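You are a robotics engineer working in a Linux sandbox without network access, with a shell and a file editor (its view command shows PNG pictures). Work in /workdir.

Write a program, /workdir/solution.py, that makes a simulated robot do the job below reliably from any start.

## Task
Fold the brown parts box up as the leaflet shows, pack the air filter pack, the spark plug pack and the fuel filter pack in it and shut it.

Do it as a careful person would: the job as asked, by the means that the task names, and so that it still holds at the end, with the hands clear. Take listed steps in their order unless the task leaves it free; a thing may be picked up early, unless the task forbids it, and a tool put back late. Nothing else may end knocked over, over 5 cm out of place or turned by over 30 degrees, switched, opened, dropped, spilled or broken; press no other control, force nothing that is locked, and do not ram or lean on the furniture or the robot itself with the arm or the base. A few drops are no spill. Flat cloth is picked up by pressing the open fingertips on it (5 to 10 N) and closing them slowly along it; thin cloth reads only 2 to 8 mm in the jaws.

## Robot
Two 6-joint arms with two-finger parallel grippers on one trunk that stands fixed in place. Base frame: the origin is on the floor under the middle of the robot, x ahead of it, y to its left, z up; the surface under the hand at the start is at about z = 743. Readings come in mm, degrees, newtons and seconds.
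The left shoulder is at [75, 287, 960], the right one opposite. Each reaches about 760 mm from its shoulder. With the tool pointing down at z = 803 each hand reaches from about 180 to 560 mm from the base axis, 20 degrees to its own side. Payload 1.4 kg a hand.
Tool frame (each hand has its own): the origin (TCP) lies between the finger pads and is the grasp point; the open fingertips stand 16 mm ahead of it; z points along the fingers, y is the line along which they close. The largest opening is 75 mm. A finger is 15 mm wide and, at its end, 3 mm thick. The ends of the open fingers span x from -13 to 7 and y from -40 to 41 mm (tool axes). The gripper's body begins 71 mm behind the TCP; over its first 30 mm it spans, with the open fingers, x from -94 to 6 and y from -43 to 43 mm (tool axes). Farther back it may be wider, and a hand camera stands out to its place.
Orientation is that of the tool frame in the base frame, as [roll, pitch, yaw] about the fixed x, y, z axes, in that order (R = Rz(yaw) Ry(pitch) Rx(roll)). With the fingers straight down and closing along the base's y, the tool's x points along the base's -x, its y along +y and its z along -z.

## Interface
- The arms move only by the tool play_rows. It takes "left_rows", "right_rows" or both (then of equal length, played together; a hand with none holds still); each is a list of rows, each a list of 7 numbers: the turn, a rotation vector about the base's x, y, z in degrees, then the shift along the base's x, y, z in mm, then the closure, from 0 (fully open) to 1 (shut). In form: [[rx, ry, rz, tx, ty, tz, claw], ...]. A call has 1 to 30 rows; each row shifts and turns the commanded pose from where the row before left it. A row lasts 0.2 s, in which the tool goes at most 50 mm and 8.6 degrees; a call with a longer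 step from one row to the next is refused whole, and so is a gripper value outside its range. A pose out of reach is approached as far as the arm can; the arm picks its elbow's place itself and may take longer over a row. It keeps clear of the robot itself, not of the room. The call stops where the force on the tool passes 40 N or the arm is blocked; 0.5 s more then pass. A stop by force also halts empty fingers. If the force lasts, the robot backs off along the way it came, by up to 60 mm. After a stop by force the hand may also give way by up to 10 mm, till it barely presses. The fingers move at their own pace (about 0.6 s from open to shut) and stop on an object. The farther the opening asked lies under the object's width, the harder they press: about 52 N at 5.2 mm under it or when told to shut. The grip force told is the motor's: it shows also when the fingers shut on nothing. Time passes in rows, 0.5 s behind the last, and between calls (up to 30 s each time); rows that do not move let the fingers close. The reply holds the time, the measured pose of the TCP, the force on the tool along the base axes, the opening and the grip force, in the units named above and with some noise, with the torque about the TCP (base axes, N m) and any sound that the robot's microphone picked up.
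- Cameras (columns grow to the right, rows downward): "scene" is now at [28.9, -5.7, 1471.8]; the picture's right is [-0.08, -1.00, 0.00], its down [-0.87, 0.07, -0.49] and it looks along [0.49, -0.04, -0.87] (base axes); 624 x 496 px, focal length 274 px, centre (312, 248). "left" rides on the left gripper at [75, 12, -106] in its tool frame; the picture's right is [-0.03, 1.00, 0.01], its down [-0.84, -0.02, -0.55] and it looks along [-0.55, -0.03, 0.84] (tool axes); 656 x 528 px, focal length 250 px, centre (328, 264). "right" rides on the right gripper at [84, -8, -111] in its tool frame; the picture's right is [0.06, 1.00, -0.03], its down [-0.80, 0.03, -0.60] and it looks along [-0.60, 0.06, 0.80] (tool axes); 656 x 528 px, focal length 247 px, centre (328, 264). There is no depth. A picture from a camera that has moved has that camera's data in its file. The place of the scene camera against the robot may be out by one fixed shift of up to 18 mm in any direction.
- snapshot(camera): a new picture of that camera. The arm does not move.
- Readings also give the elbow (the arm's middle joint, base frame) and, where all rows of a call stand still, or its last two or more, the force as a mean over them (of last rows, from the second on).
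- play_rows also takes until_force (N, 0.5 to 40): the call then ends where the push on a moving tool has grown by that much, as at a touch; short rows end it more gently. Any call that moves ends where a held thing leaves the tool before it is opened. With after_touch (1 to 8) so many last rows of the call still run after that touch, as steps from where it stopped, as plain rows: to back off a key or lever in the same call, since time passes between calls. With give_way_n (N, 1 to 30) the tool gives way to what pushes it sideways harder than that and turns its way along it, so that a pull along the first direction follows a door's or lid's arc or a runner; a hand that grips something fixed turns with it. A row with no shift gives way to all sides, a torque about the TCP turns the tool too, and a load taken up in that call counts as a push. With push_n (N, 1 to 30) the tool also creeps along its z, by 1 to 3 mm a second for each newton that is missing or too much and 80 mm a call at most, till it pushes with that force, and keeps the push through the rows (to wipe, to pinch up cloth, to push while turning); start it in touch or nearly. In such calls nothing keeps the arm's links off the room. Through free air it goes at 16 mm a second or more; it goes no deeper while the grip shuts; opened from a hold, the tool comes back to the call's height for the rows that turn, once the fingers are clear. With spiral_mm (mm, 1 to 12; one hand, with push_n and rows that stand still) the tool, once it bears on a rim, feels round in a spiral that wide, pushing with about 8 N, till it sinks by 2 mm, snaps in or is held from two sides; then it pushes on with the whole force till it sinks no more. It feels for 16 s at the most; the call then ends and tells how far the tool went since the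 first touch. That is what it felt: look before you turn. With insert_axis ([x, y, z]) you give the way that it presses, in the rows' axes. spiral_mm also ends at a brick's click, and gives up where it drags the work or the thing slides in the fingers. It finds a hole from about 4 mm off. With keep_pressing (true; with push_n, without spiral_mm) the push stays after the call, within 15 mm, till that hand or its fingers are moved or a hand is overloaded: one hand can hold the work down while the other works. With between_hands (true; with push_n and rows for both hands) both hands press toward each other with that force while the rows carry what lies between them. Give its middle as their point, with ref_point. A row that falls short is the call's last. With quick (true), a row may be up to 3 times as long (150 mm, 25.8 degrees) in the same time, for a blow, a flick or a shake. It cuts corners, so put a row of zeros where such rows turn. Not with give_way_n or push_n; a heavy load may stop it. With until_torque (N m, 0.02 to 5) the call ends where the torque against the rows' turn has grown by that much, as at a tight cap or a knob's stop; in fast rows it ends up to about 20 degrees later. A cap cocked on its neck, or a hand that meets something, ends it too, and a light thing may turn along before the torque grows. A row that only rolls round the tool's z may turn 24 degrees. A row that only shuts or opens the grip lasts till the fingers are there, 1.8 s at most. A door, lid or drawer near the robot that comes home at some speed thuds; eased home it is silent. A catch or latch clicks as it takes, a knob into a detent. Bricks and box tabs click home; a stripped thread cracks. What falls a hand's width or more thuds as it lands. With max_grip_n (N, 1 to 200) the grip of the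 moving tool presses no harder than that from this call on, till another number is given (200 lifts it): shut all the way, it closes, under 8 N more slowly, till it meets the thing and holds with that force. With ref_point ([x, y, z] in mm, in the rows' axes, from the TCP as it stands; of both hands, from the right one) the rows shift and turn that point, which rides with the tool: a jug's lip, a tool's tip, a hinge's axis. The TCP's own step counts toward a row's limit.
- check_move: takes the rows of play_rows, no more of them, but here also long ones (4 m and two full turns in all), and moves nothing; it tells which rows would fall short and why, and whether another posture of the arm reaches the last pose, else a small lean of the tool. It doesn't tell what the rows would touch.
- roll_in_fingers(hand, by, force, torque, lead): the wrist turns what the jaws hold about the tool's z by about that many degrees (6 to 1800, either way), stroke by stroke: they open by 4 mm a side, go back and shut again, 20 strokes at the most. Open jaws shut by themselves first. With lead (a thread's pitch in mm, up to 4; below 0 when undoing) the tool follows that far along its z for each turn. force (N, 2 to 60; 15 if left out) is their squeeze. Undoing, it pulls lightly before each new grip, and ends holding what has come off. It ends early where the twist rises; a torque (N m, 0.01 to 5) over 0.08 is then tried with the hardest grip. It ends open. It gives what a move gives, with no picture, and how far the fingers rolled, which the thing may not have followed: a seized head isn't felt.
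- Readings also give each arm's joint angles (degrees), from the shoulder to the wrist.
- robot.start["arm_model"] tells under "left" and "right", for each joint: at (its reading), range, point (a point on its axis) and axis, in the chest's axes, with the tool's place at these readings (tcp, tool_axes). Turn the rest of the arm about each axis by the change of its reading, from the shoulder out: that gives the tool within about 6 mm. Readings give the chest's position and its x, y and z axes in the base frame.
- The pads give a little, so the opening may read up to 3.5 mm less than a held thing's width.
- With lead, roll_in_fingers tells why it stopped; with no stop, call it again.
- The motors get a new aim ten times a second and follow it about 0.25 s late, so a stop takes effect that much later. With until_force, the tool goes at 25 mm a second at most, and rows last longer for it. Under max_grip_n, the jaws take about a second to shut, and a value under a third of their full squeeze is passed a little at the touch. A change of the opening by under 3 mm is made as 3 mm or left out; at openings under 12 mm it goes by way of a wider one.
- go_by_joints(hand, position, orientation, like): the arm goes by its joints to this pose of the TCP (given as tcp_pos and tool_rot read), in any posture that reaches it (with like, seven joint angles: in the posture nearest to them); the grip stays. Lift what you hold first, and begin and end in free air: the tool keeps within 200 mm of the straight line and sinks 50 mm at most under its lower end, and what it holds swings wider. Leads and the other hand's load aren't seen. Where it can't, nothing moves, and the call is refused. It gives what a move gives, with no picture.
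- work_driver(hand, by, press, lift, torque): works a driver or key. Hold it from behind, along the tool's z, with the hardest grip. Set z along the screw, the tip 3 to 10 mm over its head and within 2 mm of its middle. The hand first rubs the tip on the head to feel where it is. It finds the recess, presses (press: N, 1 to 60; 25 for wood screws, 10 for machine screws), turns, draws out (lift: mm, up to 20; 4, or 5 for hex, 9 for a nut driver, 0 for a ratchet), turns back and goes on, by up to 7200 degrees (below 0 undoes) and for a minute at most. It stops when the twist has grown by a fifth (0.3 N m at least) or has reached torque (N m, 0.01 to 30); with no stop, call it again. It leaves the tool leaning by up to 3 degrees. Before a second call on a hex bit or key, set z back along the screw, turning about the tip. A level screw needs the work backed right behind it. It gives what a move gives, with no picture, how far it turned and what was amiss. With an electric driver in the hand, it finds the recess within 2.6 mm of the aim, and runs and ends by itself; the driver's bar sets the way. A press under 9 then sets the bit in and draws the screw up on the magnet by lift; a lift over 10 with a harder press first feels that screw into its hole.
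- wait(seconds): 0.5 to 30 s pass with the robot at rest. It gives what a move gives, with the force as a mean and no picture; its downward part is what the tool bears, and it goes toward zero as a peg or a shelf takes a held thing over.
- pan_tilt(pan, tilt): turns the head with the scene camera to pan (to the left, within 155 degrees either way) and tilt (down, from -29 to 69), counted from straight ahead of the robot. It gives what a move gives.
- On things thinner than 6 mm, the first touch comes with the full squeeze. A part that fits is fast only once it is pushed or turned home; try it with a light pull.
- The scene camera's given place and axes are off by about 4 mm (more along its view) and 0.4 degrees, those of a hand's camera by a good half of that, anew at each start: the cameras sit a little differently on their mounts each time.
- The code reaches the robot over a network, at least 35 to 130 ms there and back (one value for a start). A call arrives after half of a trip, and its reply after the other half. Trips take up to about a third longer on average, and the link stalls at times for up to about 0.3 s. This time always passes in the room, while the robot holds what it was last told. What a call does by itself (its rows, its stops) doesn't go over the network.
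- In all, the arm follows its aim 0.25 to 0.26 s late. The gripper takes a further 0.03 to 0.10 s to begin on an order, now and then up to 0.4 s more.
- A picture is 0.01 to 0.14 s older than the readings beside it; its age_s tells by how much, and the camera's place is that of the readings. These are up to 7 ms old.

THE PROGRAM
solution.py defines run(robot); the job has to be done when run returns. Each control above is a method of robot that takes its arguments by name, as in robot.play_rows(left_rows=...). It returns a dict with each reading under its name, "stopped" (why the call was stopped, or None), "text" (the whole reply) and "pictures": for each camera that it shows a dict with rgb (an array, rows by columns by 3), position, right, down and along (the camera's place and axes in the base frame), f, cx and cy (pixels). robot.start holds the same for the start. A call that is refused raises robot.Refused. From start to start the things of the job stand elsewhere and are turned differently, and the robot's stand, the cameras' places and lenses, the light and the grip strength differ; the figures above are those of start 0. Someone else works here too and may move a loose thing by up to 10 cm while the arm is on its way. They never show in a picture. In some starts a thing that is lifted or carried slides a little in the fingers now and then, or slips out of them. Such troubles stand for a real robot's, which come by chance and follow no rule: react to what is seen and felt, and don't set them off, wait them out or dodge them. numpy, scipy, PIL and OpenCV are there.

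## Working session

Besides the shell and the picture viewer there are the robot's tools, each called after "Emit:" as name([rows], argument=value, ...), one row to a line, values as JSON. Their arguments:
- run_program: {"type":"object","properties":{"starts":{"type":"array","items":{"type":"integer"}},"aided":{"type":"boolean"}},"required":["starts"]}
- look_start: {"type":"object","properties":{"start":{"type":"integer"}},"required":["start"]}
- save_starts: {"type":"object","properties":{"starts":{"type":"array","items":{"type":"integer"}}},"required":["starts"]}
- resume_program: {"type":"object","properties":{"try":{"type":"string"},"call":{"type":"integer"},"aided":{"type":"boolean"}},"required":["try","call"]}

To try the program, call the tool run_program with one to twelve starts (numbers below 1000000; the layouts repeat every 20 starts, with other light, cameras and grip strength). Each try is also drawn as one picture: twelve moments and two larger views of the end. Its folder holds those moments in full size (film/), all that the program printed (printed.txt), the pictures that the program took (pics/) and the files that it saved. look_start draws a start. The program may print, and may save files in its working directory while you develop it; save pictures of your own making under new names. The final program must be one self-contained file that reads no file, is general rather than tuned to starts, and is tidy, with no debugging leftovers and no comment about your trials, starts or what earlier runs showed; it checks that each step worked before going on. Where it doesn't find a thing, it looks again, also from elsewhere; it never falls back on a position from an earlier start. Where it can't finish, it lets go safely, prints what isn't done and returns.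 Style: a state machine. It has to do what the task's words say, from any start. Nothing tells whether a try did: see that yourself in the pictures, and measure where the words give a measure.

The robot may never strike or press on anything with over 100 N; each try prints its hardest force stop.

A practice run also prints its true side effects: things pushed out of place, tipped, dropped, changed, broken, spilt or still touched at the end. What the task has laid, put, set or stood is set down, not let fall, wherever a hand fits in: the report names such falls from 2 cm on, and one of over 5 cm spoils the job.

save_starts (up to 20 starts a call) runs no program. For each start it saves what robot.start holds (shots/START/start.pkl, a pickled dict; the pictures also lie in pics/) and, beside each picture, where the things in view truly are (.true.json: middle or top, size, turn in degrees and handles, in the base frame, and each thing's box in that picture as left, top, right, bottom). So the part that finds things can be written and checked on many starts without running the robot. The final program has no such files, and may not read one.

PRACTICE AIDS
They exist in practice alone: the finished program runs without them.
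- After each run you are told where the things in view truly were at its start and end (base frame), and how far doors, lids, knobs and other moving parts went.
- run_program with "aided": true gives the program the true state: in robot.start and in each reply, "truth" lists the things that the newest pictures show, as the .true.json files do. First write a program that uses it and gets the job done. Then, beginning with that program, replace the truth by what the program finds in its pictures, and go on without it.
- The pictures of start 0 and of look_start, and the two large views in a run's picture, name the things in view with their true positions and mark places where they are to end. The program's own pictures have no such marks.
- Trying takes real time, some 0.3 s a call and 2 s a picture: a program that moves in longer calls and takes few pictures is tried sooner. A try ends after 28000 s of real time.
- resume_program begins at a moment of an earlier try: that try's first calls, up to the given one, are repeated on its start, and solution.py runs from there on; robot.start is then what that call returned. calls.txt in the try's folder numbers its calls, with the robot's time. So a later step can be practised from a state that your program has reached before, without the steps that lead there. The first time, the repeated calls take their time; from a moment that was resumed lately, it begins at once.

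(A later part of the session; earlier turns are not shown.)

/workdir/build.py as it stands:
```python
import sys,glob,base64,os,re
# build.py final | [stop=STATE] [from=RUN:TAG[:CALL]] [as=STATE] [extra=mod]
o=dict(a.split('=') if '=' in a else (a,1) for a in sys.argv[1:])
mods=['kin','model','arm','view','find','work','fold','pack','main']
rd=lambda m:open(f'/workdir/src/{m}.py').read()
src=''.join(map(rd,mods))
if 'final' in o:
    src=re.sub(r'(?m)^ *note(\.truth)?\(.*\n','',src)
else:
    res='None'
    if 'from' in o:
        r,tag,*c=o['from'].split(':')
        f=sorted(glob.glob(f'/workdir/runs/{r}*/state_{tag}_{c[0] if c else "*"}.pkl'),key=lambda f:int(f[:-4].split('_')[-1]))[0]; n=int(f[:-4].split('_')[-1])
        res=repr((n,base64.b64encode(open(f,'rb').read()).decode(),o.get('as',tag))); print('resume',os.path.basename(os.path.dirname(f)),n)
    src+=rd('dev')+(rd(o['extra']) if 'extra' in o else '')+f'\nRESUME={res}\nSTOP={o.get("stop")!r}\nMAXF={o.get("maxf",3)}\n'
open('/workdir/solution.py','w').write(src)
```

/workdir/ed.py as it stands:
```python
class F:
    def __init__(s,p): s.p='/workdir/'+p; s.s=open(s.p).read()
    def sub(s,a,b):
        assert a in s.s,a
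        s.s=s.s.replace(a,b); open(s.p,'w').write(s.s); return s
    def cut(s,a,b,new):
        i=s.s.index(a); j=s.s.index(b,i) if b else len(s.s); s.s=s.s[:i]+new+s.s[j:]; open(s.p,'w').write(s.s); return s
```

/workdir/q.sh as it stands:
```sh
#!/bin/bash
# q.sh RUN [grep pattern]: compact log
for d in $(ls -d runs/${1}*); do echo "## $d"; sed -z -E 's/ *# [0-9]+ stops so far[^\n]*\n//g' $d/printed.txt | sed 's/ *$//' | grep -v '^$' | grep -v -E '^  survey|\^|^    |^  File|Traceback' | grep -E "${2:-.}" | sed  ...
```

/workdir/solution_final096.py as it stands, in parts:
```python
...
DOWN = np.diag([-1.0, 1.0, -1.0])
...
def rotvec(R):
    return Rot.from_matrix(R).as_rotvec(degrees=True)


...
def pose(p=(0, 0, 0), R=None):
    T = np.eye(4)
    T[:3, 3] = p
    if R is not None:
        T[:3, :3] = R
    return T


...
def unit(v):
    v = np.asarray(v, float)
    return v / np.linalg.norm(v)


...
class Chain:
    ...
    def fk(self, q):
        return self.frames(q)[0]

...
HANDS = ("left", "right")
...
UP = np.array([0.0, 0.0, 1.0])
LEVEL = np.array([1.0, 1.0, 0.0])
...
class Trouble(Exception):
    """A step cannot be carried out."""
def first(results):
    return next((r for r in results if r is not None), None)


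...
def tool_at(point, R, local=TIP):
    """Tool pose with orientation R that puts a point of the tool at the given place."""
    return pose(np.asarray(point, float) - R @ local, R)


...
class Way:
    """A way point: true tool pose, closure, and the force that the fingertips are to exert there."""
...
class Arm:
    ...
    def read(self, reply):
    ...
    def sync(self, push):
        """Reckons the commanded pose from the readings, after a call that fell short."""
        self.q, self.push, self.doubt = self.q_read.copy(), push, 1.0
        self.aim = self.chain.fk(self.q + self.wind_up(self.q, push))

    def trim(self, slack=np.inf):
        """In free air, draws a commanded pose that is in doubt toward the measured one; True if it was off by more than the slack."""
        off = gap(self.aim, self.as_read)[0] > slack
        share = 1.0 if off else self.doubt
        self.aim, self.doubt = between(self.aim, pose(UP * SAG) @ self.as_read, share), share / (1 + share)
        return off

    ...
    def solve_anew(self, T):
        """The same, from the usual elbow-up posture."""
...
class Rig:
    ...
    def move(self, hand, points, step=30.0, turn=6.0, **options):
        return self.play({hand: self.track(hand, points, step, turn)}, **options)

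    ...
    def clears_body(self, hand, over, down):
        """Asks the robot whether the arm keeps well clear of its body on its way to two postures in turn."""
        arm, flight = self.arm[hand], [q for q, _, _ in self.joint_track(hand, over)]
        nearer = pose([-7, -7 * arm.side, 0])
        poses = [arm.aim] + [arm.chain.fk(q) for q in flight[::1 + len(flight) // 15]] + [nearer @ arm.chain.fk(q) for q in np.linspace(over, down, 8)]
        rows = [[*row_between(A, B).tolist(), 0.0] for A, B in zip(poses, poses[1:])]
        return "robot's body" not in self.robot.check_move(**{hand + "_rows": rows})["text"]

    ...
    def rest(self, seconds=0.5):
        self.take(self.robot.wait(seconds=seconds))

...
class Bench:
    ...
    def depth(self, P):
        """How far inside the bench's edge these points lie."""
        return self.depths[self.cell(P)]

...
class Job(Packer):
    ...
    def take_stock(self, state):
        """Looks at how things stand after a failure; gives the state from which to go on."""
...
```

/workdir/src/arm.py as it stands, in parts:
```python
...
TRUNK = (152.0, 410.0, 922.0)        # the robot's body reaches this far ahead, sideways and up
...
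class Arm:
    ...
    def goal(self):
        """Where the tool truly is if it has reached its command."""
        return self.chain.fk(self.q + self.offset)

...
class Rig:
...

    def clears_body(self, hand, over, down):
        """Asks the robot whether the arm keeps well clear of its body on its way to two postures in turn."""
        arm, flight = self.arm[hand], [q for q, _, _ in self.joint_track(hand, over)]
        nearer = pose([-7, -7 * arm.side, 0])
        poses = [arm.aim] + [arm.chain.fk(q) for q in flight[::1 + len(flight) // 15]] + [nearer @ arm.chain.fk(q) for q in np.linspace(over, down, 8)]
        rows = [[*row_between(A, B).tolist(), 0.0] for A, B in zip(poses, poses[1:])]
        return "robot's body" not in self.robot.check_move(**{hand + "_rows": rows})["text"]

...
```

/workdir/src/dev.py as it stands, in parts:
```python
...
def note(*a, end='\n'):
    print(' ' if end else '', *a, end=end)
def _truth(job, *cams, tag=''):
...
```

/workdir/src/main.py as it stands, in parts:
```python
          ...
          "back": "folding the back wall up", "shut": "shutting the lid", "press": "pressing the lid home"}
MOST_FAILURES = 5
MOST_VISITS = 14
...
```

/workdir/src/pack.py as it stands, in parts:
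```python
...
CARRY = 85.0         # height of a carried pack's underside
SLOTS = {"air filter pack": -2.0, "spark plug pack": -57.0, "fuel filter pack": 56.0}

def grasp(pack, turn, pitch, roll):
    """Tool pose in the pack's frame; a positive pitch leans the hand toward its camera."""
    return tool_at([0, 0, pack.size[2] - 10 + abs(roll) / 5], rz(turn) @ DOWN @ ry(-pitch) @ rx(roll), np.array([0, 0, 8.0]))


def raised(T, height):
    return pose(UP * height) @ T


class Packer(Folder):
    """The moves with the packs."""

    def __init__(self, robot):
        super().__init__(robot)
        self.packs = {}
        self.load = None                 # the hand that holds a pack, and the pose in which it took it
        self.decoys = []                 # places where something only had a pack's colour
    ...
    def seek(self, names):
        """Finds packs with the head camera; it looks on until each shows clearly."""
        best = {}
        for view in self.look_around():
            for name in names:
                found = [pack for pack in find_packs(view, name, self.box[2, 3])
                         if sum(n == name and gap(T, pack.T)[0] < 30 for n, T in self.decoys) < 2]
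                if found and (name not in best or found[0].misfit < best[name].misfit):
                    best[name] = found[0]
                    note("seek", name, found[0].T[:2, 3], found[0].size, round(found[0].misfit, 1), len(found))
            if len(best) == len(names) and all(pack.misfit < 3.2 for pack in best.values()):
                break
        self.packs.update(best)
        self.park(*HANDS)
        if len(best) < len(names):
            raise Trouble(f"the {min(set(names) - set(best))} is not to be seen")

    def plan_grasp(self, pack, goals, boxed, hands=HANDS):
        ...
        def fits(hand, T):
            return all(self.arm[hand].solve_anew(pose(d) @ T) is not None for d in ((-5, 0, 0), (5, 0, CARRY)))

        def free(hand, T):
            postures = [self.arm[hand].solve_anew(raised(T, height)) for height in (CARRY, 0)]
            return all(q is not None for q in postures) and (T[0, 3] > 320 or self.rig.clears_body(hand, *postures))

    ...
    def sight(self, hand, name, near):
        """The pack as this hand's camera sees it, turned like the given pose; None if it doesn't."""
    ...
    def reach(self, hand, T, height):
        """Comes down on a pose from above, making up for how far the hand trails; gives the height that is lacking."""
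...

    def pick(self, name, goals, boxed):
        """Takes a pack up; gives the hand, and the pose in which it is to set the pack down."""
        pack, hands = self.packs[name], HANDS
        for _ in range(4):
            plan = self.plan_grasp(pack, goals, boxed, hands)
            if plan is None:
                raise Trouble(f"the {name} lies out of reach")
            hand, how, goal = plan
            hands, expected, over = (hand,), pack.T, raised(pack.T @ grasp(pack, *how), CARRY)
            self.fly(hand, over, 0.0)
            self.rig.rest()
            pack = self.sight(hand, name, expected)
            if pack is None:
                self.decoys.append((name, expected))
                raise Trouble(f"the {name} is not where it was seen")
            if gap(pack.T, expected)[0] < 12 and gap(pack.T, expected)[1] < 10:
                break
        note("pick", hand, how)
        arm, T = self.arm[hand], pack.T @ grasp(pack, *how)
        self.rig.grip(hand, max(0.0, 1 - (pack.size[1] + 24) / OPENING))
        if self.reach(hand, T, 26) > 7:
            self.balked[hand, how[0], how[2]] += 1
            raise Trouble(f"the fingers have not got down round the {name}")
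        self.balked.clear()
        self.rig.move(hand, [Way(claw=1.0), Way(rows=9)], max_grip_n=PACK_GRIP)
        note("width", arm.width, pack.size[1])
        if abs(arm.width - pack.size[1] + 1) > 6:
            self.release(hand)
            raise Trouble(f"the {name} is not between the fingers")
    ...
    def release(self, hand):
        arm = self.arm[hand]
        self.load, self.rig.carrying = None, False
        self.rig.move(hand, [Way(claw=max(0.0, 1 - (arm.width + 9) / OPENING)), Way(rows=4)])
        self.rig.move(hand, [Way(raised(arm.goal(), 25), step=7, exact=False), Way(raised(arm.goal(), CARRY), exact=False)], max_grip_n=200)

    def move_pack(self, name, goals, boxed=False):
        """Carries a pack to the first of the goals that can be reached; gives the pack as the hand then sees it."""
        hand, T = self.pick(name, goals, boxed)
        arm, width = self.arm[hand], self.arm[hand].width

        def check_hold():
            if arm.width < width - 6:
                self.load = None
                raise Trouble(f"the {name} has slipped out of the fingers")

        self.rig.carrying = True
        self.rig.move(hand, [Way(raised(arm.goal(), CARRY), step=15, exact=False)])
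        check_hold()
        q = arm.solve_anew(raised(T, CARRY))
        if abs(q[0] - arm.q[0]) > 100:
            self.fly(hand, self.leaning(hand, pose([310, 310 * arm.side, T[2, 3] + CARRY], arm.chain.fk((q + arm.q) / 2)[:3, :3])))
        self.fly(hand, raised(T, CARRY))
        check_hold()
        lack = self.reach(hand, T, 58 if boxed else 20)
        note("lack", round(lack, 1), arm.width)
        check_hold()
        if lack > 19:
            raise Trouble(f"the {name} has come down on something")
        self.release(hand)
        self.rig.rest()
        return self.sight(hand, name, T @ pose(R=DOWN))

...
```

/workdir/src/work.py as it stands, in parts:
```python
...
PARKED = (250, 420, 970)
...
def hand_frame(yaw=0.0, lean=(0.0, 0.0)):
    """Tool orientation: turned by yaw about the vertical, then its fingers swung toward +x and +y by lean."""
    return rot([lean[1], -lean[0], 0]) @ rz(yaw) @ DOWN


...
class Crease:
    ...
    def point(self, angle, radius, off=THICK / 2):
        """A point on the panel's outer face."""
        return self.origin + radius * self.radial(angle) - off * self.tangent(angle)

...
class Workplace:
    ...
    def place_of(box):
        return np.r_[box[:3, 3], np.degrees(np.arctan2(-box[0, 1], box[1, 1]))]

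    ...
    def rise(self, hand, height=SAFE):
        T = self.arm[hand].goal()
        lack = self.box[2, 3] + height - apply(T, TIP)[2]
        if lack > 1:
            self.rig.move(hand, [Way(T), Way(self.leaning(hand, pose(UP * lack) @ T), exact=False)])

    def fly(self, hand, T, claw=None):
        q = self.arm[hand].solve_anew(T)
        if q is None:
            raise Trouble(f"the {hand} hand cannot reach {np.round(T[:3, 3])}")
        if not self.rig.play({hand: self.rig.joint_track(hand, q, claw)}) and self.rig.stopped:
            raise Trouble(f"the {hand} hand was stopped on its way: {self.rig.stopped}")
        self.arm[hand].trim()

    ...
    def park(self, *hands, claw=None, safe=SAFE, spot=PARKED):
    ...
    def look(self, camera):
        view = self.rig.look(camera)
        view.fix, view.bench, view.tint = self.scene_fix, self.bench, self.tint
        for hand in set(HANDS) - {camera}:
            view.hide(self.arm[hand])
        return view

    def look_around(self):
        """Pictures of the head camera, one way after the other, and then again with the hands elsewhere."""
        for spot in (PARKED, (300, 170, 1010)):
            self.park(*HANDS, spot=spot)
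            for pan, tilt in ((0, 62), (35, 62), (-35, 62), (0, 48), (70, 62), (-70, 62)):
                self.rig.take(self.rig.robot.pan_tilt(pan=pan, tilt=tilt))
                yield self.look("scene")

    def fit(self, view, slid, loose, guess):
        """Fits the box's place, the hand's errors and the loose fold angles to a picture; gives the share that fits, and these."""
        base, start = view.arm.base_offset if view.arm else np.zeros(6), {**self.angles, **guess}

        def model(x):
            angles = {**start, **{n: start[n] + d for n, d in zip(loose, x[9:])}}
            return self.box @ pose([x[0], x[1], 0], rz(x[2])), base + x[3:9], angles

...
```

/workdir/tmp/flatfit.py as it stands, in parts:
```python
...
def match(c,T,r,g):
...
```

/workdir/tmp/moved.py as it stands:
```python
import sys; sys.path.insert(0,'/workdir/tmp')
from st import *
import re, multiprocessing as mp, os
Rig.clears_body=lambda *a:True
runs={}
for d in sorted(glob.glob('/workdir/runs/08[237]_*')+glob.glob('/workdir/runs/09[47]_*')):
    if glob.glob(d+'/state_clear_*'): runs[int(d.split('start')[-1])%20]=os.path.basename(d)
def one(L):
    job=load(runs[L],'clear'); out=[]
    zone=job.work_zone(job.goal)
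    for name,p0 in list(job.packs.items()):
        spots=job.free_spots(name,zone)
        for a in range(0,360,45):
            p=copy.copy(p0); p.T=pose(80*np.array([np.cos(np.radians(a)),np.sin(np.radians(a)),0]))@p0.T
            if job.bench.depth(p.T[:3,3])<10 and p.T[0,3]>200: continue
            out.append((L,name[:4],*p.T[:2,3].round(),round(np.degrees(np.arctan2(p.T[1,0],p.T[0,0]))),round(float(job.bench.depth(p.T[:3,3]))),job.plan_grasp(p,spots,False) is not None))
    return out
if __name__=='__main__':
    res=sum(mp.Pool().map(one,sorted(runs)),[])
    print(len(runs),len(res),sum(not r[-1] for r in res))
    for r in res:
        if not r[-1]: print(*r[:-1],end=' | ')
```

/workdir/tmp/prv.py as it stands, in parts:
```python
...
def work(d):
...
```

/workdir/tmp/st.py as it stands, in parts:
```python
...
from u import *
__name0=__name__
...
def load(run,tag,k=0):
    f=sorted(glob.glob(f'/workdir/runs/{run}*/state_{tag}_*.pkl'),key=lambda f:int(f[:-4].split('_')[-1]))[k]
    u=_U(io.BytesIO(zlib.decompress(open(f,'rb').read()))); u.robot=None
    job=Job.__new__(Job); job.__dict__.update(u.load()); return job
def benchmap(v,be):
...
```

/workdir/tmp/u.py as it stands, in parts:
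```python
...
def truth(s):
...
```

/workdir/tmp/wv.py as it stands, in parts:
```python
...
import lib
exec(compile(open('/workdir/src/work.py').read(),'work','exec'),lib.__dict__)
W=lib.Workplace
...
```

```bash
cd /workdir; sed -i 's/job=Job.__new__(Job); job.__dict__.update(u.load()); return job/job=Job.__new__(Job); job.balked=Counter(); job.tint=USUAL_TINT; job.__dict__.update(u.load()); return job/' tmp/st.py; sed -n '60,90p' dry.py | cut -c1-220; OMP_NUM_THREADS=1 timeout 570 python3 tmp/moved.py
```

```text
            if m<2: note((h,'joint margin'),m,where)
    return True
HELD=[0]
g['Rig'].play=play; g['Rig'].rest=lambda s,t=0:None
J=g['Job']; J.judge=lambda s,v,r:dict.fromkeys(r,90); J.locate=J.look=J.confirm=lambda *a,**k:1.0; J.judge_lid=lambda s:s.park('left','right',safe=230)
_cr=J.crank; J.crank=lambda *a,**k:(_cr(*a,**k)[0],2.)
def _n(*a,**k): pass
_n.truth=_n; g['note']=_n; g['_truth']=_n
def report():
    by=collections.defaultdict(list)
    for (w,k),d in worst.items(): by[w].append((d,k))
    for w,l in by.items(): print(w,*['%s %.0f;'%(' '.join(k),d) for d,k in sorted(l)[:2]])
    worst.clear()
def folds(x,y,yaw,states=('sides','ears','ears','front','lock','wings','wings','back','shut','press')):
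    import traceback
    j=J(R()); j.set_box([x,y,Z0[0]+1.4,yaw]); j.park('left','right'); bad=[]
    for s in states:
        HELD[0]=8.7*(s in('front','back','lock')); j.visits['lock']=3
        try: getattr(j,s)()
        except g['Trouble'] as e:
            bad.append('>'.join(f.name+':%d'%f.lineno for f in traceback.extract_tb(e.__traceback__) if f.name not in('g','folds','move','track'))); j=J(R()); j.set_box([x,y,Z0[0]+1.4,yaw]); j.park('left','right')
    return bad
if __name__=='__main__':
    print(folds(*map(float,sys.argv[1:4]))); report()
20 470 21
0 fuel 671.0 -204.0 101 411 | 0 fuel 648.0 -147.0 101 393 | 2 fuel 174.0 -165.0 169 -5 | 2 fuel 150.0 -222.0 169 -27 | 2 fuel 174.0 -278.0 169 0 | 3 spar 152.0 395.0 38 67 | 4 spar 723.0 -275.0 97 504 | 4 spar 700.0 -219.0 97 482 | 4 spar 643.0 -195.0 97 426 | 4 spar 700.0 -332.0 97 477 | 5 fuel 188.0 -200.0 102 -3 | 6 air  641.0 -67.0 31 372 | 7 spar 183.0 -276.0 156 6 | 7 spar 159.0 -333.0 156 -19 | 7 spar 183.0 -389.0 156 9 | 10 spar 165.0 -207.0 56 -30 | 10 spar 142.0 -264.0 56 -50 | 10 spar 165.0 -320.0 56 -21 | 13 fuel 164.0 -359.0 93 -15 | 17 fuel 670.0 306.0 84 138 | 17 fuel 646.0 249.0 84 198 | 
```

```bash
cd /workdir && python3 - <<'E'
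from ed import F
F('src/work.py').sub('''                yield self.look("scene")
''','''                yield self.look("scene")

    def look_beside(self):
        """Pictures of the hands' cameras of those parts of the bench that the robot's body hides from its head."""
        for spot in (PARKED, (90, 530, 970)):
            self.park(*HANDS, spot=spot)
            self.rig.rest()
            yield from map(self.look, HANDS)
''')
F('src/pack.py').sub('''        """Finds packs with the head camera; it looks on until each shows clearly."""
        best = {}
        for view in self.look_around():
''','''        """Finds packs; it looks on until each shows clearly."""
        best = {}
        for view in itertools.chain(self.look_around(), self.look_beside()):
''').sub('''    def pick(self, name, goals, boxed):
''','''    def draw_in(self, name, pack):
        """Draws a pack that no grasp reaches a little way over the bench, with the shut fingers hooked behind it."""
        hand = HANDS[int(pack.T[1, 3] < 0)]
        arm = self.arm[hand]
        out = (pack.T[:3, 3] - arm.chain.point[0]) * LEVEL
        way = unit(out) if np.linalg.norm(out) < 400 else -unit(out)

        def hook(pack, R, drawn=0.0):
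            half = (pack.size / 2 / (np.abs(way @ pack.T[:3, :3]) + 1e-6)).min()
            return tool_at(pack.T[:3, 3] + way * (drawn - half - 8) + UP * 7, R)

        def suits(R):
            postures = [arm.solve_anew(T) for T in (raised(hook(pack, R), CARRY), hook(pack, R, -5), hook(pack, R, DRAW))]
            return all(q is not None for q in postures) and self.rig.clears_body(hand, *postures[:2])

        heading = np.degrees(np.arctan2(way[1], way[0]))
        R = first(filter(suits, (hand_frame(heading + turn, -way * lean) for lean in range(10, 51, 5) for turn in (-90, 90))))
        if R is None or self.bench.depth(pack.T[:3, 3] + way * DRAW) < 20:
            return
        self.rise(hand)
        self.fly(hand, raised(hook(pack, R), CARRY), 1.0)
        self.rig.rest()
        pack = self.sight(hand, name, pack.T)
        if pack is not None:
            self.reach(hand, hook(pack, R), 30)
            self.rig.move(hand, [Way(hook(pack, R, DRAW), step=6, exact=False), Way(raised(hook(pack, R, DRAW - 15), 20), step=8, exact=False)])

    def pick(self, name, goals, boxed):
''').sub('''            if plan is None:
                raise Trouble(f"the {name} lies out of reach")
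''','''            if plan is None:
                self.draw_in(name, pack)
                raise Trouble(f"the {name} lay where no grasp reaches it")
''')
F('src/main.py').sub('MOST_FAILURES = 5','MOST_FAILURES = 7')
E
grep -n "decoys" src/pack.py; python3 - <<'E'
import glob,re,collections
c=collections.Counter()
for f in glob.glob('/workdir/runs/08[237]_*/printed.txt')+glob.glob('/workdir/runs/09[47]_*/printed.txt'):
    best={}
    for l in open(f):
        m=re.match(r' +seek (\w+).*\] ([\d.]+) \d+',l)
        if m: best[m[1]]=min(best.get(m[1],99),float(m[2]))
        elif best and '#' not in l:
            for k,v in best.items():
                c[int(v)]+=1
                if v>3.2: print(f.split('/')[-2],k,v,end='; ')
            best={}
print(sorted(c.items()))
E
grep -n "pan_tilt" runs/096_start120/calls.txt | tail -12 | cut -d: -f2 | tr '\n' ';'; echo; grep "pan_tilt" runs/096_start126/calls.txt | awk '$2>800 && $2<905' | tr '\n' ';'; ls runs/097_start12[06]/*.pkl | tr '\n' ' '
```

```text
26:        self.decoys = []                 # places where something only had a pack's colour
35:                         if sum(n == name and gap(T, pack.T)[0] < 30 for n, T in self.decoys) < 2]
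132:                self.decoys.append((name, expected))
087_start86 fuel 4.9; 087_start86 fuel 5.2; 087_start86 fuel 4.9; 087_start86 fuel 5.3; 083_start83 spark 3.3; 082_start66 fuel 5.3; 082_start66 fuel 5.2; 082_start66 fuel 5.1; 082_start66 fuel 5.4; 082_start66 fuel 5.1; 082_start66 fuel 5.5; 082_start66 fuel 4.7; 097_start126 fuel 4.5; 097_start126 fuel 4.7; 097_start126 fuel 4.7; 097_start126 fuel 4.6; 094_start103 spark 3.6; 094_start103 spark 3.5; 094_start103 spark 3.6; 094_start103 spark 3.6; [(0, 126), (1, 433), (2, 41), (3, 8), (4, 7), (5, 8)]
76 125.9 s pan_tilt;371 569.5 s pan_tilt;392 602.1 s pan_tilt;413 634.4 s pan_tilt;415 641.9 s pan_tilt;417 643.4 s pan_tilt;419 651.0 s pan_tilt;421 652.5 s pan_tilt;423 660.0 s pan_tilt;425 661.4 s pan_tilt;427 668.9 s pan_tilt;429 670.3 s pan_tilt;
574 814.5 s pan_tilt;595 845.9 s pan_tilt;616 878.0 s pan_tilt;618 879.5 s pan_tilt;620 881.5 s pan_tilt;622 883.0 s pan_tilt;624 884.9 s pan_tilt;626 887.7 s pan_tilt;629 891.8 s pan_tilt;631 893.4 s pan_tilt;633 895.3 s pan_tilt;635 896.8 s pan_tilt;637 898.8 s pan_tilt;639 901.5 s pan_tilt;runs/097_start120/state_clear_23.pkl runs/097_start120/state_clear_45.pkl runs/097_start120/state_ears_220.pkl runs/097_start120/state_ears_311.pkl runs/097_start120/state_ears_383.pkl runs/097_start120/state_front_384.pkl runs/097_start120/state_lock_455.pkl runs/097_start120/state_pack_465.pkl runs/097_start120/state_place_46.pkl runs/097_start120/state_place_62.pkl runs/097_start120/state_place_80.pkl runs/097_start120/state_sides_114.pkl runs/097_start120/state_trouble_254.pkl runs/097_start120/state_wings_528.pkl runs/097_start120/views.pkl runs/097_start126/state_clear_138.pkl runs/097_start126/state_clear_46.pkl runs/097_start126/state_clear_92.pkl runs/097_start126/state_ears_329.pkl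 runs/097_start126/state_ears_385.pkl runs/097_start126/state_ears_451.pkl runs/097_start126/state_front_452.pkl runs/097_start126/state_lock_527.pkl runs/097_start126/state_pack_537.pkl runs/097_start126/state_place_139.pkl runs/097_start126/state_place_160.pkl runs/097_start126/state_place_179.pkl runs/097_start126/state_place_197.pkl runs/097_start126/state_sides_231.pkl runs/097_start126/state_wings_650.pkl runs/097_start126/views.pkl 
```

```bash
cd /workdir && python3 - <<'E'
from ed import F
F('src/pack.py').sub('''        if R is None or self.bench.depth(pack.T[:3, 3] + way * DRAW) < 20:
            return
''','''        if R is None:
            return False
''').sub('''        if pack is not None:
            self.reach(hand, hook(pack, R), 30)
            self.rig.move(hand, [Way(hook(pack, R, DRAW), step=6, exact=False), Way(raised(hook(pack, R, DRAW - 15), 20), step=8, exact=False)])
''','''        if pack is None or self.bench.depth(pack.T[:3, 3] + way * DRAW) < 20:
            return False
        note("draw", hand, way, rotvec(R @ DOWN))
        self.reach(hand, hook(pack, R), 30)
        note.truth(self, hand)
        self.rig.move(hand, [Way(hook(pack, R, DRAW), step=6, exact=False), Way(raised(hook(pack, R, DRAW - 10), 30), step=8, exact=False)])
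        note.truth(self, hand)
        return True
''').sub('''                self.draw_in(name, pack)
''','''                if not self.draw_in(name, pack):
                    self.decoys.append((name, pack.T))
''').sub('''a little way over the bench, with the shut fingers hooked behind it."""''','''a little way over the bench, with the shut fingers behind it; False if it can't."""''').sub('''SLOTS = {''','''DRAW = 75.0          # how far a pack is drawn over the bench to bring it into reach
SLOTS = {''')
E
cat > src/y.py <<'E'

_load = load_state
def load_state(robot):
    job = _load(robot)
    for a in job.arm.values():
        a.read(robot.start); a.sync(np.zeros(6)); a.claw = 1 - a.width / 75; a.trim()
    job.packed = ['air filter pack', 'spark plug pack']
    print(job.take_stock('pack'), job.place_of(job.box))
    _truth(job)
    return job
E
python3 build.py from=097_start120:pack extra=y stop=wings maxf=4
```

```text
resume 097_start120 465
```

Emit:
resume_program(try="096_start120", call=412, aided=true)

```text
start 120: the program ran to its end; ended at 692 s after 42 calls; force stops 1, the hardest at 40 N; side effects: none; picture: runs/100_start120/film.png
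truly, at the start (base frame, mm): brown parts box middle [376.0, -61.0, 744.0], turned 11.0 degrees; air filter pack middle [496.0, 367.0, 753.0], turned 2.0 degrees; brown parts box inside top [376.0, -60.0, 746.0], turned 11.0 degrees; spark plug pack middle [508.0, -373.0, 756.0], turned -12.0 degrees; fuel filter pack middle [581.0, -200.0, 754.0], turned -77.0 degrees; brown parts box back wall middle [356.0, 45.0, 744.0], turned to -0.0 degrees (shut 90.0, open 0.0); brown parts box lid middle [338.0, 147.0, 744.0], turned to 0.0 degrees (shut 90.0, open 0.0); brown parts box left lid wing middle [226.0, 129.0, 744.0], turned to 0.0 degrees (shut 90.0, open 0.0); brown parts box left back ear middle [236.0, 22.0, 744.0], turned to 0.0 degrees (shut 90.0, open 0.0); brown parts box lid flap middle [320.0, 243.0, 744.0], turned to 0.0 degrees (shut 90.0, open 0.0); brown parts box right lid wing middle [448.0, 170.0, 744.0], turned to 0.0 degrees (shut 90.0, open 0.0); brown parts box right back ear middle [477.0, 67.0, 744.0], turned to 0.0 degrees (shut 90.0, open 0.0); brown parts box left side middle [255.0, -84.0, 744.0], turned to 0.0 degrees (shut 90.0, open 0.0); brown parts box right side middle [497.0, -39.0, 744.0], turned to 0.0 degrees (shut 90.0, open 0.0); brown parts box front wall middle [396.0, -168.0, 744.0], turned to -0.0 degrees (shut 90.0, open 0.0); brown parts box left front ear middle [275.0, -189.0, 744.0], turned to -0.0 degrees (shut 90.0, open 0.0)
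truly, at the end (base frame, mm): brown parts box middle [384.0, -82.0, 744.0], turned -1.0 degrees; air filter pack middle [376.0, -86.0, 756.0], turned -91.0 degrees; brown parts box inside top [385.0, -80.0, 746.0], turned -1.0 degrees; spark plug pack middle [327.0, -80.0, 759.0], turned 89.0 degrees; fuel filter pack middle [430.0, -75.0, 757.0], turned -93.0 degrees; brown parts box right side middle [481.0, -83.0, 771.0], turned to 89.2 degrees (shut 90.0, open 0.0); brown parts box wall top middle [383.0, -160.0, 797.0], turned to 90.2 degrees (shut 90.0, open 0.0); brown parts box right back ear middle [453.0, -2.0, 771.0], turned to 85.8 degrees (shut 90.0, open 0.0); brown parts box right front ear middle [451.0, -161.0, 771.0], turned to 89.6 degrees (shut 90.0, open 0.0); brown parts box inner wall middle [383.0, -156.0, 771.0], turned to 89.0 degrees (shut 90.0, open 0.0); brown parts box front wall middle [383.0, -164.0, 771.0], turned to 89.5 degrees (shut 90.0, open 0.0); brown parts box back wall middle [386.0, 27.0, 744.0], turned to 0.0 degrees (shut 90.0, open 0.0); brown parts box left back ear middle [318.0, 0.0, 771.0], turned to 85.0 degrees (shut 90.0, open 0.0); brown parts box left front ear middle [316.0, -159.0, 771.0], turned to 89.6 degrees (shut 90.0, open 0.0); brown parts box left side middle [288.0, -80.0, 771.0], turned to 89.2 degrees (shut 90.0, open 0.0); brown parts box lid middle [388.0, 130.0, 744.0], turned to -0.0 degrees (shut 90.0, open 0.0)
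truly, parts that move: brown parts box back wall turns from 90 (shut) to 0 (open) degrees: -0 at the start, -0 to -0 on the way, 0 at the end; brown parts box lid turns from 90 (shut) to 0 (open) degrees: 0 at the start, 0 to 0 on the way, -0 at the end; brown parts box left lid wing turns from 90 (shut) to 0 (open) degrees: 0 at the start, 0 to 0.1 on the way, 0 at the end; brown parts box left back ear turns from 90 (shut) to 0 (open) degrees: 0 at the start, -23.9 to 163 on the way, 85 at the end; brown parts box lid flap turns from 90 (shut) to 0 (open) degrees: 0 at the start, 0 to 0 on the way, 0 at the end; brown parts box right lid wing turns from 90 (shut) to 0 (open) degrees: 0 at the start, 0 to 0 on the way, 0 at the end; brown parts box right back ear turns from 90 (shut) to 0 (open) degrees: 0 at the start, -24.7 to 163.1 on the way, 85.8 at the end; brown parts box left side turns from 90 (shut) to 0 (open) degrees: 0 at the start, 0 to 145.3 on the way, 89.2 at the end
```

```bash
cd /workdir && W=150 ./q.sh 100; python3 build.py from=097_start126:pack extra=y stop=wings maxf=4
```

```text
## runs/100_start120
 blank [386 -84 744.4 -3.2] 0.7439169
 locate scene 0.52 [-2.4 5.2] {}
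pack [383.9 -78.7 744.4 -4.2]
T n468 385 -82 744 -1 0 d [-1 3 0] fear-=90 rim=90 front=90 inner=89 fear+=90 side-=89
T air f [379.0, -86.0, 756.0] -91.0 0 [93.0, 55.0, 21.0]
T spark [327.0, -80.0, 759.0] 89.0 0 [91.0, 28.0, 26.0]
T fuel [651.0, -210.0, 754.0] -86.0 0 [66.0, 32.0, 23.0]
== pack call 468 t 634.4
 seek fuel [658 -216.3] [65.7 31.7 24.3] 2.6 5
 sight fuel [657.7 -221.8] [5.5 0.9] [63.6 31.4 24.2] 0.9
 draw right [-1 -0.1 0 ] [-18.6 -21.3 96.2]
T n478 385 -82 744 -1 0 d [-1 3 0] side+=89 bear+=86
T n480 385 -82 744 -1 0 d [-1 3 0] bear-=85
T fuel [584.0, -223.0, 754.0] -81.0 0 [66.0, 32.0, 23.0]
!! Trouble pack 480 the fuel lay where no grasp reaches it box_pack move_pack pick
T clear n485 385 -82 744 -1 0 d [-1 3 0]
 blank [389 -84 744.4 -2.2] 0.737068
 locate scene 0.52 [0 0] {}
== pack call 487 t 663.5
 seek fuel [591.8 -228.9] [65.7 31.7 24.4] 2.6 8
 sight fuel [590.4 -234 ] [5.2 1.7] [63.7 31.5 24.3] 0.9
 pick right (0, 0, 8)
 width 32.5 31.4629362969596
 lack 2.5 31.6
 sight fuel [438 -78.6] [23.7 0.4] [64.2 31.8 24.3] 0.8
T end n507 384 -82 744 -1 0 d [-0 3 0]
T air f [376.0, -86.0, 756.0] -91.0 0 [93.0, 55.0, 21.0]
T fuel [430.0, -75.0, 757.0] -93.0 0 [66.0, 32.0, 23.0]
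FINAL wings fear-=90 flap=0 rim=90 front=90 inner=89 wing-=0 fear+=90 side-=89 lid=-0 side+=89 bear+=86 back=0 bear-=85
resume 097_start126 537
```

Emit:
resume_program(try="096_start126", call=615, aided=true)

```text
start 126: the program ran to its end; ended at 1056 s after 191 calls; force stops 0; side effects: none; picture: runs/101_start126/film.png
truly, at the start (base frame, mm): brown parts box middle [304.0, 97.0, 742.0], turned 20.0 degrees; air filter pack middle [562.0, -67.0, 751.0], turned 31.0 degrees; brown parts box inside top [303.0, 99.0, 743.0], turned 20.0 degrees; spark plug pack middle [396.0, -152.0, 752.0], turned 156.0 degrees; fuel filter pack middle [63.0, 497.0, 753.0], turned -66.0 degrees; brown parts box right back ear middle [382.0, 241.0, 742.0], turned to 0.0 degrees (shut 90.0, open 0.0); brown parts box right lid wing middle [335.0, 337.0, 742.0], turned to 0.0 degrees (shut 90.0, open 0.0); brown parts box back wall middle [266.0, 199.0, 742.0], turned to -0.0 degrees (shut 90.0, open 0.0); brown parts box lid middle [230.0, 295.0, 742.0], turned to 0.0 degrees (shut 90.0, open 0.0); brown parts box right side middle [419.0, 140.0, 742.0], turned to 0.0 degrees (shut 90.0, open 0.0); leaflet middle [544.0, 424.0, 873.0], turned -45.0 degrees; brown parts box lid flap middle [196.0, 387.0, 742.0], turned to 0.0 degrees (shut 90.0, open 0.0); brown parts box left lid wing middle [124.0, 259.0, 742.0], turned to 0.0 degrees (shut 90.0, open 0.0); brown parts box left back ear middle [151.0, 155.0, 742.0], turned to 0.0 degrees (shut 90.0, open 0.0); brown parts box left side middle [188.0, 54.0, 742.0], turned to 0.0 degrees (shut 90.0, open 0.0); brown parts box right front ear middle [456.0, 39.0, 742.0], turned to -0.0 degrees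 (shut 90.0, open 0.0)
truly, at the end (base frame, mm): brown parts box middle [403.0, -67.0, 742.0], turned 0.0 degrees; air filter pack middle [401.0, -67.0, 754.0], turned 90.0 degrees; brown parts box inside top [403.0, -65.0, 743.0], turned 0.0 degrees; spark plug pack middle [347.0, -65.0, 755.0], turned -90.0 degrees; fuel filter pack middle [-4.0, 451.0, 753.0], turned -67.0 degrees; brown parts box lid flap middle [403.0, 243.0, 742.0], turned to 0.0 degrees (shut 90.0, open 0.0); leaflet middle [544.0, 424.0, 873.0], turned -45.0 degrees; brown parts box wall top middle [403.0, -145.0, 795.0], turned to 90.0 degrees (shut 90.0, open 0.0); brown parts box left lid wing middle [290.0, 148.0, 742.0], turned to 0.1 degrees (shut 90.0, open 0.0); brown parts box front wall middle [403.0, -148.0, 768.0], turned to 89.5 degrees (shut 90.0, open 0.0); brown parts box inner wall middle [403.0, -141.0, 769.0], turned to 89.2 degrees (shut 90.0, open 0.0); brown parts box lid middle [403.0, 145.0, 742.0], turned to -0.0 degrees (shut 90.0, open 0.0); brown parts box left side middle [306.0, -67.0, 768.0], turned to 89.2 degrees (shut 90.0, open 0.0); brown parts box right lid wing middle [515.0, 148.0, 742.0], turned to 0.1 degrees (shut 90.0, open 0.0)
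truly, parts that move: brown parts box right back ear turns from 90 (shut) to 0 (open) degrees: 0 at the start, -18.5 to 163.2 on the way, 85.5 at the end; brown parts box right lid wing turns from 90 (shut) to 0 (open) degrees: 0 at the start, 0 to 0.1 on the way, 0.1 at the end; brown parts box back wall turns from 90 (shut) to 0 (open) degrees: -0 at the start, -0.7 to 0.1 on the way, 0 at the end; brown parts box lid turns from 90 (shut) to 0 (open) degrees: 0 at the start, 0 to 0.5 on the way, -0 at the end; brown parts box right side turns from 90 (shut) to 0 (open) degrees: 0 at the start, 0 to 143.1 on the way, 89.2 at the end; brown parts box lid flap turns from 90 (shut) to 0 (open) degrees: 0 at the start, 0 to 0 on the way, 0 at the end; brown parts box left lid wing turns from 90 (shut) to 0 (open) degrees: 0 at the start, 0 to 0.1 on the way, 0.1 at the end; brown parts box left back ear turns from 90 (shut) to 0 (open) degrees: 0 at the start, -20.5 to 161.1 on the way, 86.4 at the end
```

```bash
cd /workdir && W=150 ./q.sh 101
```

```text
## runs/101_start126
 blank [398 -69 744.7 -0.7] 0.745243
 locate scene 0.71 [3.6 1.3] {}
pack [401.6 -67.7 744.7 -0.5]
T n540 403 -67 742 0 0 d [-1 -1 3] fear-=90 rim=90 front=90 inner=89 fear+=90 side-=89
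T air f [401.0, -67.0, 754.0] 90.0 0 [92.0, 55.0, 22.0]
T spark [347.0, -65.0, 755.0] -90.0 0 [84.0, 25.0, 25.0]
T fuel [63.0, 497.0, 753.0] -66.0 0 [67.0, 32.0, 26.0]
== pack call 540 t 878.0
 seek fuel [51.1 506.8] [31.6 24.2 64.5] 6.2 3
 seek fuel [60.2 512.1] [64.2 31.9 24.4] 4.4 10
 seek fuel [62 500.9] [65.7 31.7 24.5] 0.7 4
 sight fuel [63.5 498.6] [2.7 1.3] [65.4 31.9 24.4] 0.5
 pick left (0, -10, 0)
 width 0.0 31.861093686950454
!! Trouble pack 585 the fuel is not between the fingers box_pack move_pack pick
T clear n589 403 -67 742 0 0 d [-1 -1 3] bear-=86 side+=89
T fuel [-4.0, 451.0, 753.0] -67.0 0 [67.0, 32.0, 26.0]
 blank [398 -69 744.7 -0.5] 0.7451314
 locate scene 0.75 [3.7 2.2] {}
== pack call 591 t 943.1
 seek fuel [-5.7 455.8] [65.5 31.6 24.4] 1.2 4
 # 626 left hand would fall short: row 9, 10, 11, 12, 13 (row 9: the arm would meet the robot's body; short by 6.0 mm and 2.0 degrees; another posture
 # 627 left hand would fall short: row 10, 11, 12 (row 10: the arm would meet the robot's body; short by 7.0 mm and 0.0 degrees; another posture of th
 # 628 left hand would fall short: row 9, 10, 11, 12, 13, 14, 15, 16 (row 9: the arm would meet the robot's body; short by 7.0 mm and 2.0 degrees; ano
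 # 629 left hand would fall short: row 9, 10, 11, 12 (row 9: the arm would meet the robot's body; short by 5.0 mm and 2.0 degrees; another posture of 
 # 630 left hand would fall short: row 9, 10, 11, 12, 13, 14, 15, 16 (row 9: the arm would meet the robot's body; short by 6.0 mm and 2.0 degrees; ano
 # 631 left hand would fall short: row 10, 11, 12 (row 10: the arm would meet the robot's body; short by 5.0 mm and 0.0 degrees; another posture of th
 # 632 left hand would fall short: row 9, 10, 11, 12, 13, 14, 15, 16 (row 9: the arm would meet the robot's body; short by 7.0 mm and 2.0 degrees; ano
 # 633 left hand would fall short: row 9, 10, 11, 12, 13, 14, 15, 16 (row 9: the arm would meet the robot's body; short by 7.0 mm and 2.0 degrees; ano
 # 634 left hand would fall short: row 10, 11, 12 (row 10: the arm would meet the robot's body; short by 4.0 mm and 0.0 degrees; another posture of th
 # 635 left hand would fall short: row 8, 9, 10, 11, 12, 13, 14, 15, 16, 17 (row 8: the arm would meet the robot's body; short by 21.0 mm and 5.0 degr
 # 636 left hand would fall short: row 9, 10, 11, 12, 13, 14, 15, 16, 17, 18 (row 9: the arm would meet the robot's body; short by 19.0 mm and 5.0 deg
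 # 637 left hand would fall short: row 14, 15, 16, 17, 18, 19, 20, 21, 22, 23 (row 14: the arm would meet the robot's body; short by 16.0 mm and 12.0 
 # 638 left hand would fall short: row 10, 11, 12, 13, 14, 15, 16, 17, 18, 19 (row 10: the arm would meet the robot's body; short by 18.0 mm and 6.0 d
 # 639 left hand would fall short: row 14, 15, 16, 17, 18, 19, 20, 21, 22, 23 (row 14: the arm would meet the robot's body; short by 15.0 mm and 11.0 
!! Trouble pack 639 the fuel lay where no grasp reaches it box_pack move_pack pick
T clear n640 403 -67 742 0 0 d [-1 0 3] bear+=86
 blank [398 -69 744.7 -0.5] 0.7436812
 locate scene 0.72 [-0.2 -1 ] {}
== pack call 642 t 982.9
 seek fuel [704.2 -470 ] [64.5 31.7 24.3] 3.8 2
 seek fuel [-6.3 456.2] [65.2 31.6 24.4] 1.1 4
 # 677 left hand would fall short: row 9, 10, 11, 12, 13 (row 9: the arm would meet the robot's body; short by 6.0 mm and 2.0 degrees; another posture
 # 678 left hand would fall short: row 10, 11, 12, 14 (row 10: the arm would meet the robot's body; short by 7.0 mm and 0.0 degrees; another posture o
 # 679 left hand would fall short: row 9, 10, 11, 12, 13, 14, 15, 16 (row 9: the arm would meet the robot's body; short by 7.0 mm and 2.0 degrees; ano
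 # 680 left hand would fall short: row 9, 10, 11, 12 (row 9: the arm would meet the robot's body; short by 5.0 mm and 2.0 degrees; another posture of 
 # 681 left hand would fall short: row 9, 10, 11, 12, 13, 14, 15, 16 (row 9: the arm would meet the robot's body; short by 6.0 mm and 2.0 degrees; ano
 # 682 left hand would fall short: row 10, 11, 12 (row 10: the arm would meet the robot's body; short by 5.0 mm and 0.0 degrees; another posture of th
 # 683 left hand would fall short: row 9, 10, 11, 12, 13, 14, 15, 16 (row 9: the arm would meet the robot's body; short by 7.0 mm and 2.0 degrees; ano
 # 684 left hand would fall short: row 9, 10, 11, 12, 13, 14, 15, 16 (row 9: the arm would meet the robot's body; short by 7.0 mm and 2.0 degrees; ano
 # 685 left hand would fall short: row 10, 11 (row 10: the arm would meet the robot's body; short by 4.0 mm and 0.0 degrees; another posture of the ar
 # 686 left hand would fall short: row 8, 9, 10, 11, 12, 13, 14, 15, 16, 17 (row 8: the arm would meet the robot's body; short by 19.0 mm and 4.0 degr
 # 687 left hand would fall short: row 9, 10, 11, 12, 13, 14, 15, 16, 17, 18 (row 9: the arm would meet the robot's body; short by 19.0 mm and 5.0 deg
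 # 688 left hand would fall short: row 14, 15, 16, 17, 18, 19, 20, 21, 22, 23 (row 14: the arm would meet the robot's body; short by 15.0 mm and 12.0 
 # 689 left hand would fall short: row 10, 11, 12, 13, 14, 15, 16, 17, 18, 19 (row 10: the arm would meet the robot's body; short by 18.0 mm and 6.0 d
 # 690 left hand would fall short: row 14, 15, 16, 17, 18, 19, 20, 21, 22, 23 (row 14: the arm would meet the robot's body; short by 15.0 mm and 11.0 
!! Trouble pack 690 the fuel lay where no grasp reaches it box_pack move_pack pick
T clear n691 403 -67 742 0 0 d [-1 -1 3]
 blank [398 -69 744.7 -0.5] 0.7393476
 locate scene 0.72 [-0.2 0 ] {}
== pack call 693 t 1023.0
!! Trouble pack 727 the fuel is not to be seen seek
T clear n728 403 -67 742 0 0 d [-2 -1 3]
FINAL pack flap=0 fear-=90 wing-=0 rim=90 front=90 inner=89 lid=-0 fear+=90 side-=89 wing+=0 bear-=86 back=0 side+=89 bear+=86
```

```bash
cd /workdir; python3 - <<'E'
from ed import F
F('src/pack.py').sub('''    return pose(UP * height) @ T

''','''    return pose(UP * height) @ T


def above(T):
    """The pose from which a hand comes down on T; near the robot's body it lies farther out."""
    p = T[:3, 3] * LEVEL
    out = p - np.clip(p, 40 - np.array(TRUNK), np.array(TRUNK) - 40)
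    return pose(unit(out) * np.interp(np.linalg.norm(out), (90, 150), (35, 0))) @ raised(T, CARRY)

''').sub('''            return all(self.arm[hand].solve_anew(pose(d) @ T) is not None for d in ((-5, 0, 0), (5, 0, CARRY)))
''','''            return all(self.arm[hand].solve_anew(P) is not None for P in (pose([-5, 0, 0]) @ T, pose([5, 0, 0]) @ above(T)))
''').sub('''[self.arm[hand].solve_anew(raised(T, height)) for height in (CARRY, 0)]''','''[self.arm[hand].solve_anew(P) for P in (above(T), raised(T, CLEAR), T)]''').sub('''(hand,), pack.T, raised(pack.T @ grasp(pack, *how), CARRY)
            self.fly(hand, over, 0.0)''','''(hand,), pack.T
            self.fly(hand, above(pack.T @ grasp(pack, *how)), 0.0)''').sub('hands, expected, over =','hands, expected =').sub('''self.reach(hand, T, 26) > 7''','''self.reach(hand, T, CLEAR) > 7''').sub('''Way(raised(arm.goal(), 25), step=7, exact=False), Way(raised(arm.goal(), CARRY), exact=False)''','''Way(raised(arm.goal(), CLEAR), step=7, exact=False), Way(above(arm.goal()), exact=False)''').sub('''[Way(raised(arm.goal(), CARRY), step=15, exact=False)]''','''[Way(P, step=15, exact=False) for P in (raised(arm.goal(), CLEAR), above(arm.goal()))]''').sub('''q = arm.solve_anew(raised(T, CARRY))''','''q = arm.solve_anew(above(T))''').sub('''        self.fly(hand, raised(T, CARRY))
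        check_hold()''','''        self.fly(hand, above(T))
        check_hold()''').sub('''            self.fly(hand, raised(T, CARRY))
''','''            self.fly(hand, above(T))
''').sub('''(raised(hook(pack, R), CARRY), hook(pack, R, -5), hook(pack, R, DRAW))]''','''(above(hook(pack, R)), hook(pack, R, -5), hook(pack, R, DRAW))]''').sub('''self.rig.clears_body(hand, *postures[:2])''','''self.rig.clears_body(hand, *postures)''').sub('''self.fly(hand, raised(hook(pack, R), CARRY), 1.0)''','''self.fly(hand, above(hook(pack, R)), 1.0)''').sub('''self.reach(hand, hook(pack, R), 30)''','''self.reach(hand, hook(pack, R), CLEAR)''').sub('''DRAW - 10), 30)''','''DRAW - 10), CLEAR)''').sub('''DRAW = 75.0''','''CLEAR = 26.0         # height over a grasp at which the fingers are clear of the pack
DRAW = 75.0''')
F('src/arm.py').sub('''    def clears_body(self, hand, over, down):
        """Asks the robot whether the arm keeps well clear of its body on its way to two postures in turn."""''','''    def clears_body(self, hand, over, near, down):
        """Asks the robot whether the arm keeps well clear of its body on its way to three postures in turn."""''').sub('''        poses = [arm.aim] + [arm.chain.fk(q) for q in flight[::1 + len(flight) // 15]] + [nearer @ arm.chain.fk(q) for q in np.linspace(over, down, 8)]
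''','''        descent = [*np.linspace(over, near, 6), *np.linspace(near, down, 3)[1:]]
        poses = [arm.aim] + [arm.chain.fk(q) for q in flight[::1 + len(flight) // 15]] + [nearer @ arm.chain.fk(q) for q in descent]
''')
E
grep -n "CARRY" src/*.py | cut -c1-150; python3 build.py from=101_start126:trouble as=pack stop=wings maxf=4; grep -c . runs/101_start126/calls.txt; awk '$2>930 && $2<945' runs/101_start126/calls.txt
```

```text
src/pack.py:6:CARRY = 85.0         # height of a carried pack's underside
src/pack.py:25:    return pose(unit(out) * np.interp(np.linalg.norm(out), (90, 150), (35, 0))) @ raised(T, CARRY)
src/pack.py:187:            self.fly(hand, self.leaning(hand, pose([310, 310 * arm.side, T[2, 3] + CARRY], arm.chain.fk((q + arm.q) / 2)[:3, :3])))
src/pack.py:203:            self.rise(hand, CARRY + 15)
resume 101_start126 589
806
661 930.5 s play_rows
662 932.1 s play_rows
663 933.9 s play_rows
664 935.6 s play_rows
665 937.4 s play_rows
666 941.2 s play_rows
667 941.2 s snapshot
668 943.1 s pan_tilt
669 943.2 s snapshot
670 944.6 s pan_tilt
671 944.6 s snapshot
```

Emit:
resume_program(try="101_start126", call=667, aided=true)

```text
start 126: the program ran to its end; ended at 1040 s after 75 calls; force stops 0; side effects: none; picture: runs/102_start126/film.png
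truly, at the start (base frame, mm): brown parts box middle [304.0, 97.0, 742.0], turned 20.0 degrees; air filter pack middle [562.0, -67.0, 751.0], turned 31.0 degrees; brown parts box inside top [303.0, 99.0, 743.0], turned 20.0 degrees; spark plug pack middle [396.0, -152.0, 752.0], turned 156.0 degrees; fuel filter pack middle [63.0, 497.0, 753.0], turned -66.0 degrees; brown parts box right back ear middle [382.0, 241.0, 742.0], turned to 0.0 degrees (shut 90.0, open 0.0); brown parts box right lid wing middle [335.0, 337.0, 742.0], turned to 0.0 degrees (shut 90.0, open 0.0); brown parts box back wall middle [266.0, 199.0, 742.0], turned to -0.0 degrees (shut 90.0, open 0.0); brown parts box lid middle [230.0, 295.0, 742.0], turned to 0.0 degrees (shut 90.0, open 0.0); brown parts box right side middle [419.0, 140.0, 742.0], turned to 0.0 degrees (shut 90.0, open 0.0); leaflet middle [544.0, 424.0, 873.0], turned -45.0 degrees; brown parts box lid flap middle [196.0, 387.0, 742.0], turned to 0.0 degrees (shut 90.0, open 0.0); brown parts box left lid wing middle [124.0, 259.0, 742.0], turned to 0.0 degrees (shut 90.0, open 0.0); brown parts box left back ear middle [151.0, 155.0, 742.0], turned to 0.0 degrees (shut 90.0, open 0.0); brown parts box left side middle [188.0, 54.0, 742.0], turned to 0.0 degrees (shut 90.0, open 0.0); brown parts box right front ear middle [456.0, 39.0, 742.0], turned to -0.0 degrees (shut 90.0, open 0.0)
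truly, at the end (base frame, mm): brown parts box middle [403.0, -67.0, 742.0], turned 0.0 degrees; air filter pack middle [401.0, -67.0, 754.0], turned 90.0 degrees; brown parts box inside top [403.0, -65.0, 743.0], turned 0.0 degrees; spark plug pack middle [347.0, -65.0, 755.0], turned -90.0 degrees; fuel filter pack middle [460.0, -71.0, 756.0], turned 90.0 degrees; brown parts box right side middle [500.0, -67.0, 768.0], turned to 89.2 degrees (shut 90.0, open 0.0); brown parts box wall top middle [403.0, -145.0, 795.0], turned to 90.0 degrees (shut 90.0, open 0.0); brown parts box right back ear middle [470.0, 14.0, 769.0], turned to 85.5 degrees (shut 90.0, open 0.0); brown parts box right front ear middle [470.0, -145.0, 769.0], turned to 89.6 degrees (shut 90.0, open 0.0); brown parts box inner wall middle [403.0, -141.0, 769.0], turned to 89.2 degrees (shut 90.0, open 0.0); brown parts box front wall middle [403.0, -148.0, 768.0], turned to 89.5 degrees (shut 90.0, open 0.0); brown parts box back wall middle [403.0, 42.0, 742.0], turned to 0.0 degrees (shut 90.0, open 0.0); brown parts box left back ear middle [335.0, 13.0, 769.0], turned to 86.4 degrees (shut 90.0, open 0.0); brown parts box left side middle [306.0, -67.0, 768.0], turned to 89.2 degrees (shut 90.0, open 0.0); brown parts box lid middle [403.0, 145.0, 742.0], turned to -0.0 degrees (shut 90.0, open 0.0); brown parts box right lid wing middle [515.0, 148.0, 742.0], turned to 0.1 degrees (shut 90.0, open 0.0)
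truly, parts that move: brown parts box right back ear turns from 90 (shut) to 0 (open) degrees: 0 at the start, 0 to 85.5 on the way, 85.5 at the end; brown parts box right lid wing turns from 90 (shut) to 0 (open) degrees: 0 at the start, 0 to 0.1 on the way, 0.1 at the end; brown parts box back wall turns from 90 (shut) to 0 (open) degrees: -0 at the start, -0 to -0 on the way, 0 at the end; brown parts box lid turns from 90 (shut) to 0 (open) degrees: 0 at the start, 0 to 0 on the way, -0 at the end; brown parts box right side turns from 90 (shut) to 0 (open) degrees: 0 at the start, 0 to 89.2 on the way, 89.2 at the end; brown parts box lid flap turns from 90 (shut) to 0 (open) degrees: 0 at the start, 0 to 0 on the way, 0 at the end; brown parts box left lid wing turns from 90 (shut) to 0 (open) degrees: 0 at the start, 0 to 0.1 on the way, 0.1 at the end; brown parts box left back ear turns from 90 (shut) to 0 (open) degrees: 0 at the start, 0 to 86.4 on the way, 86.4 at the end
```

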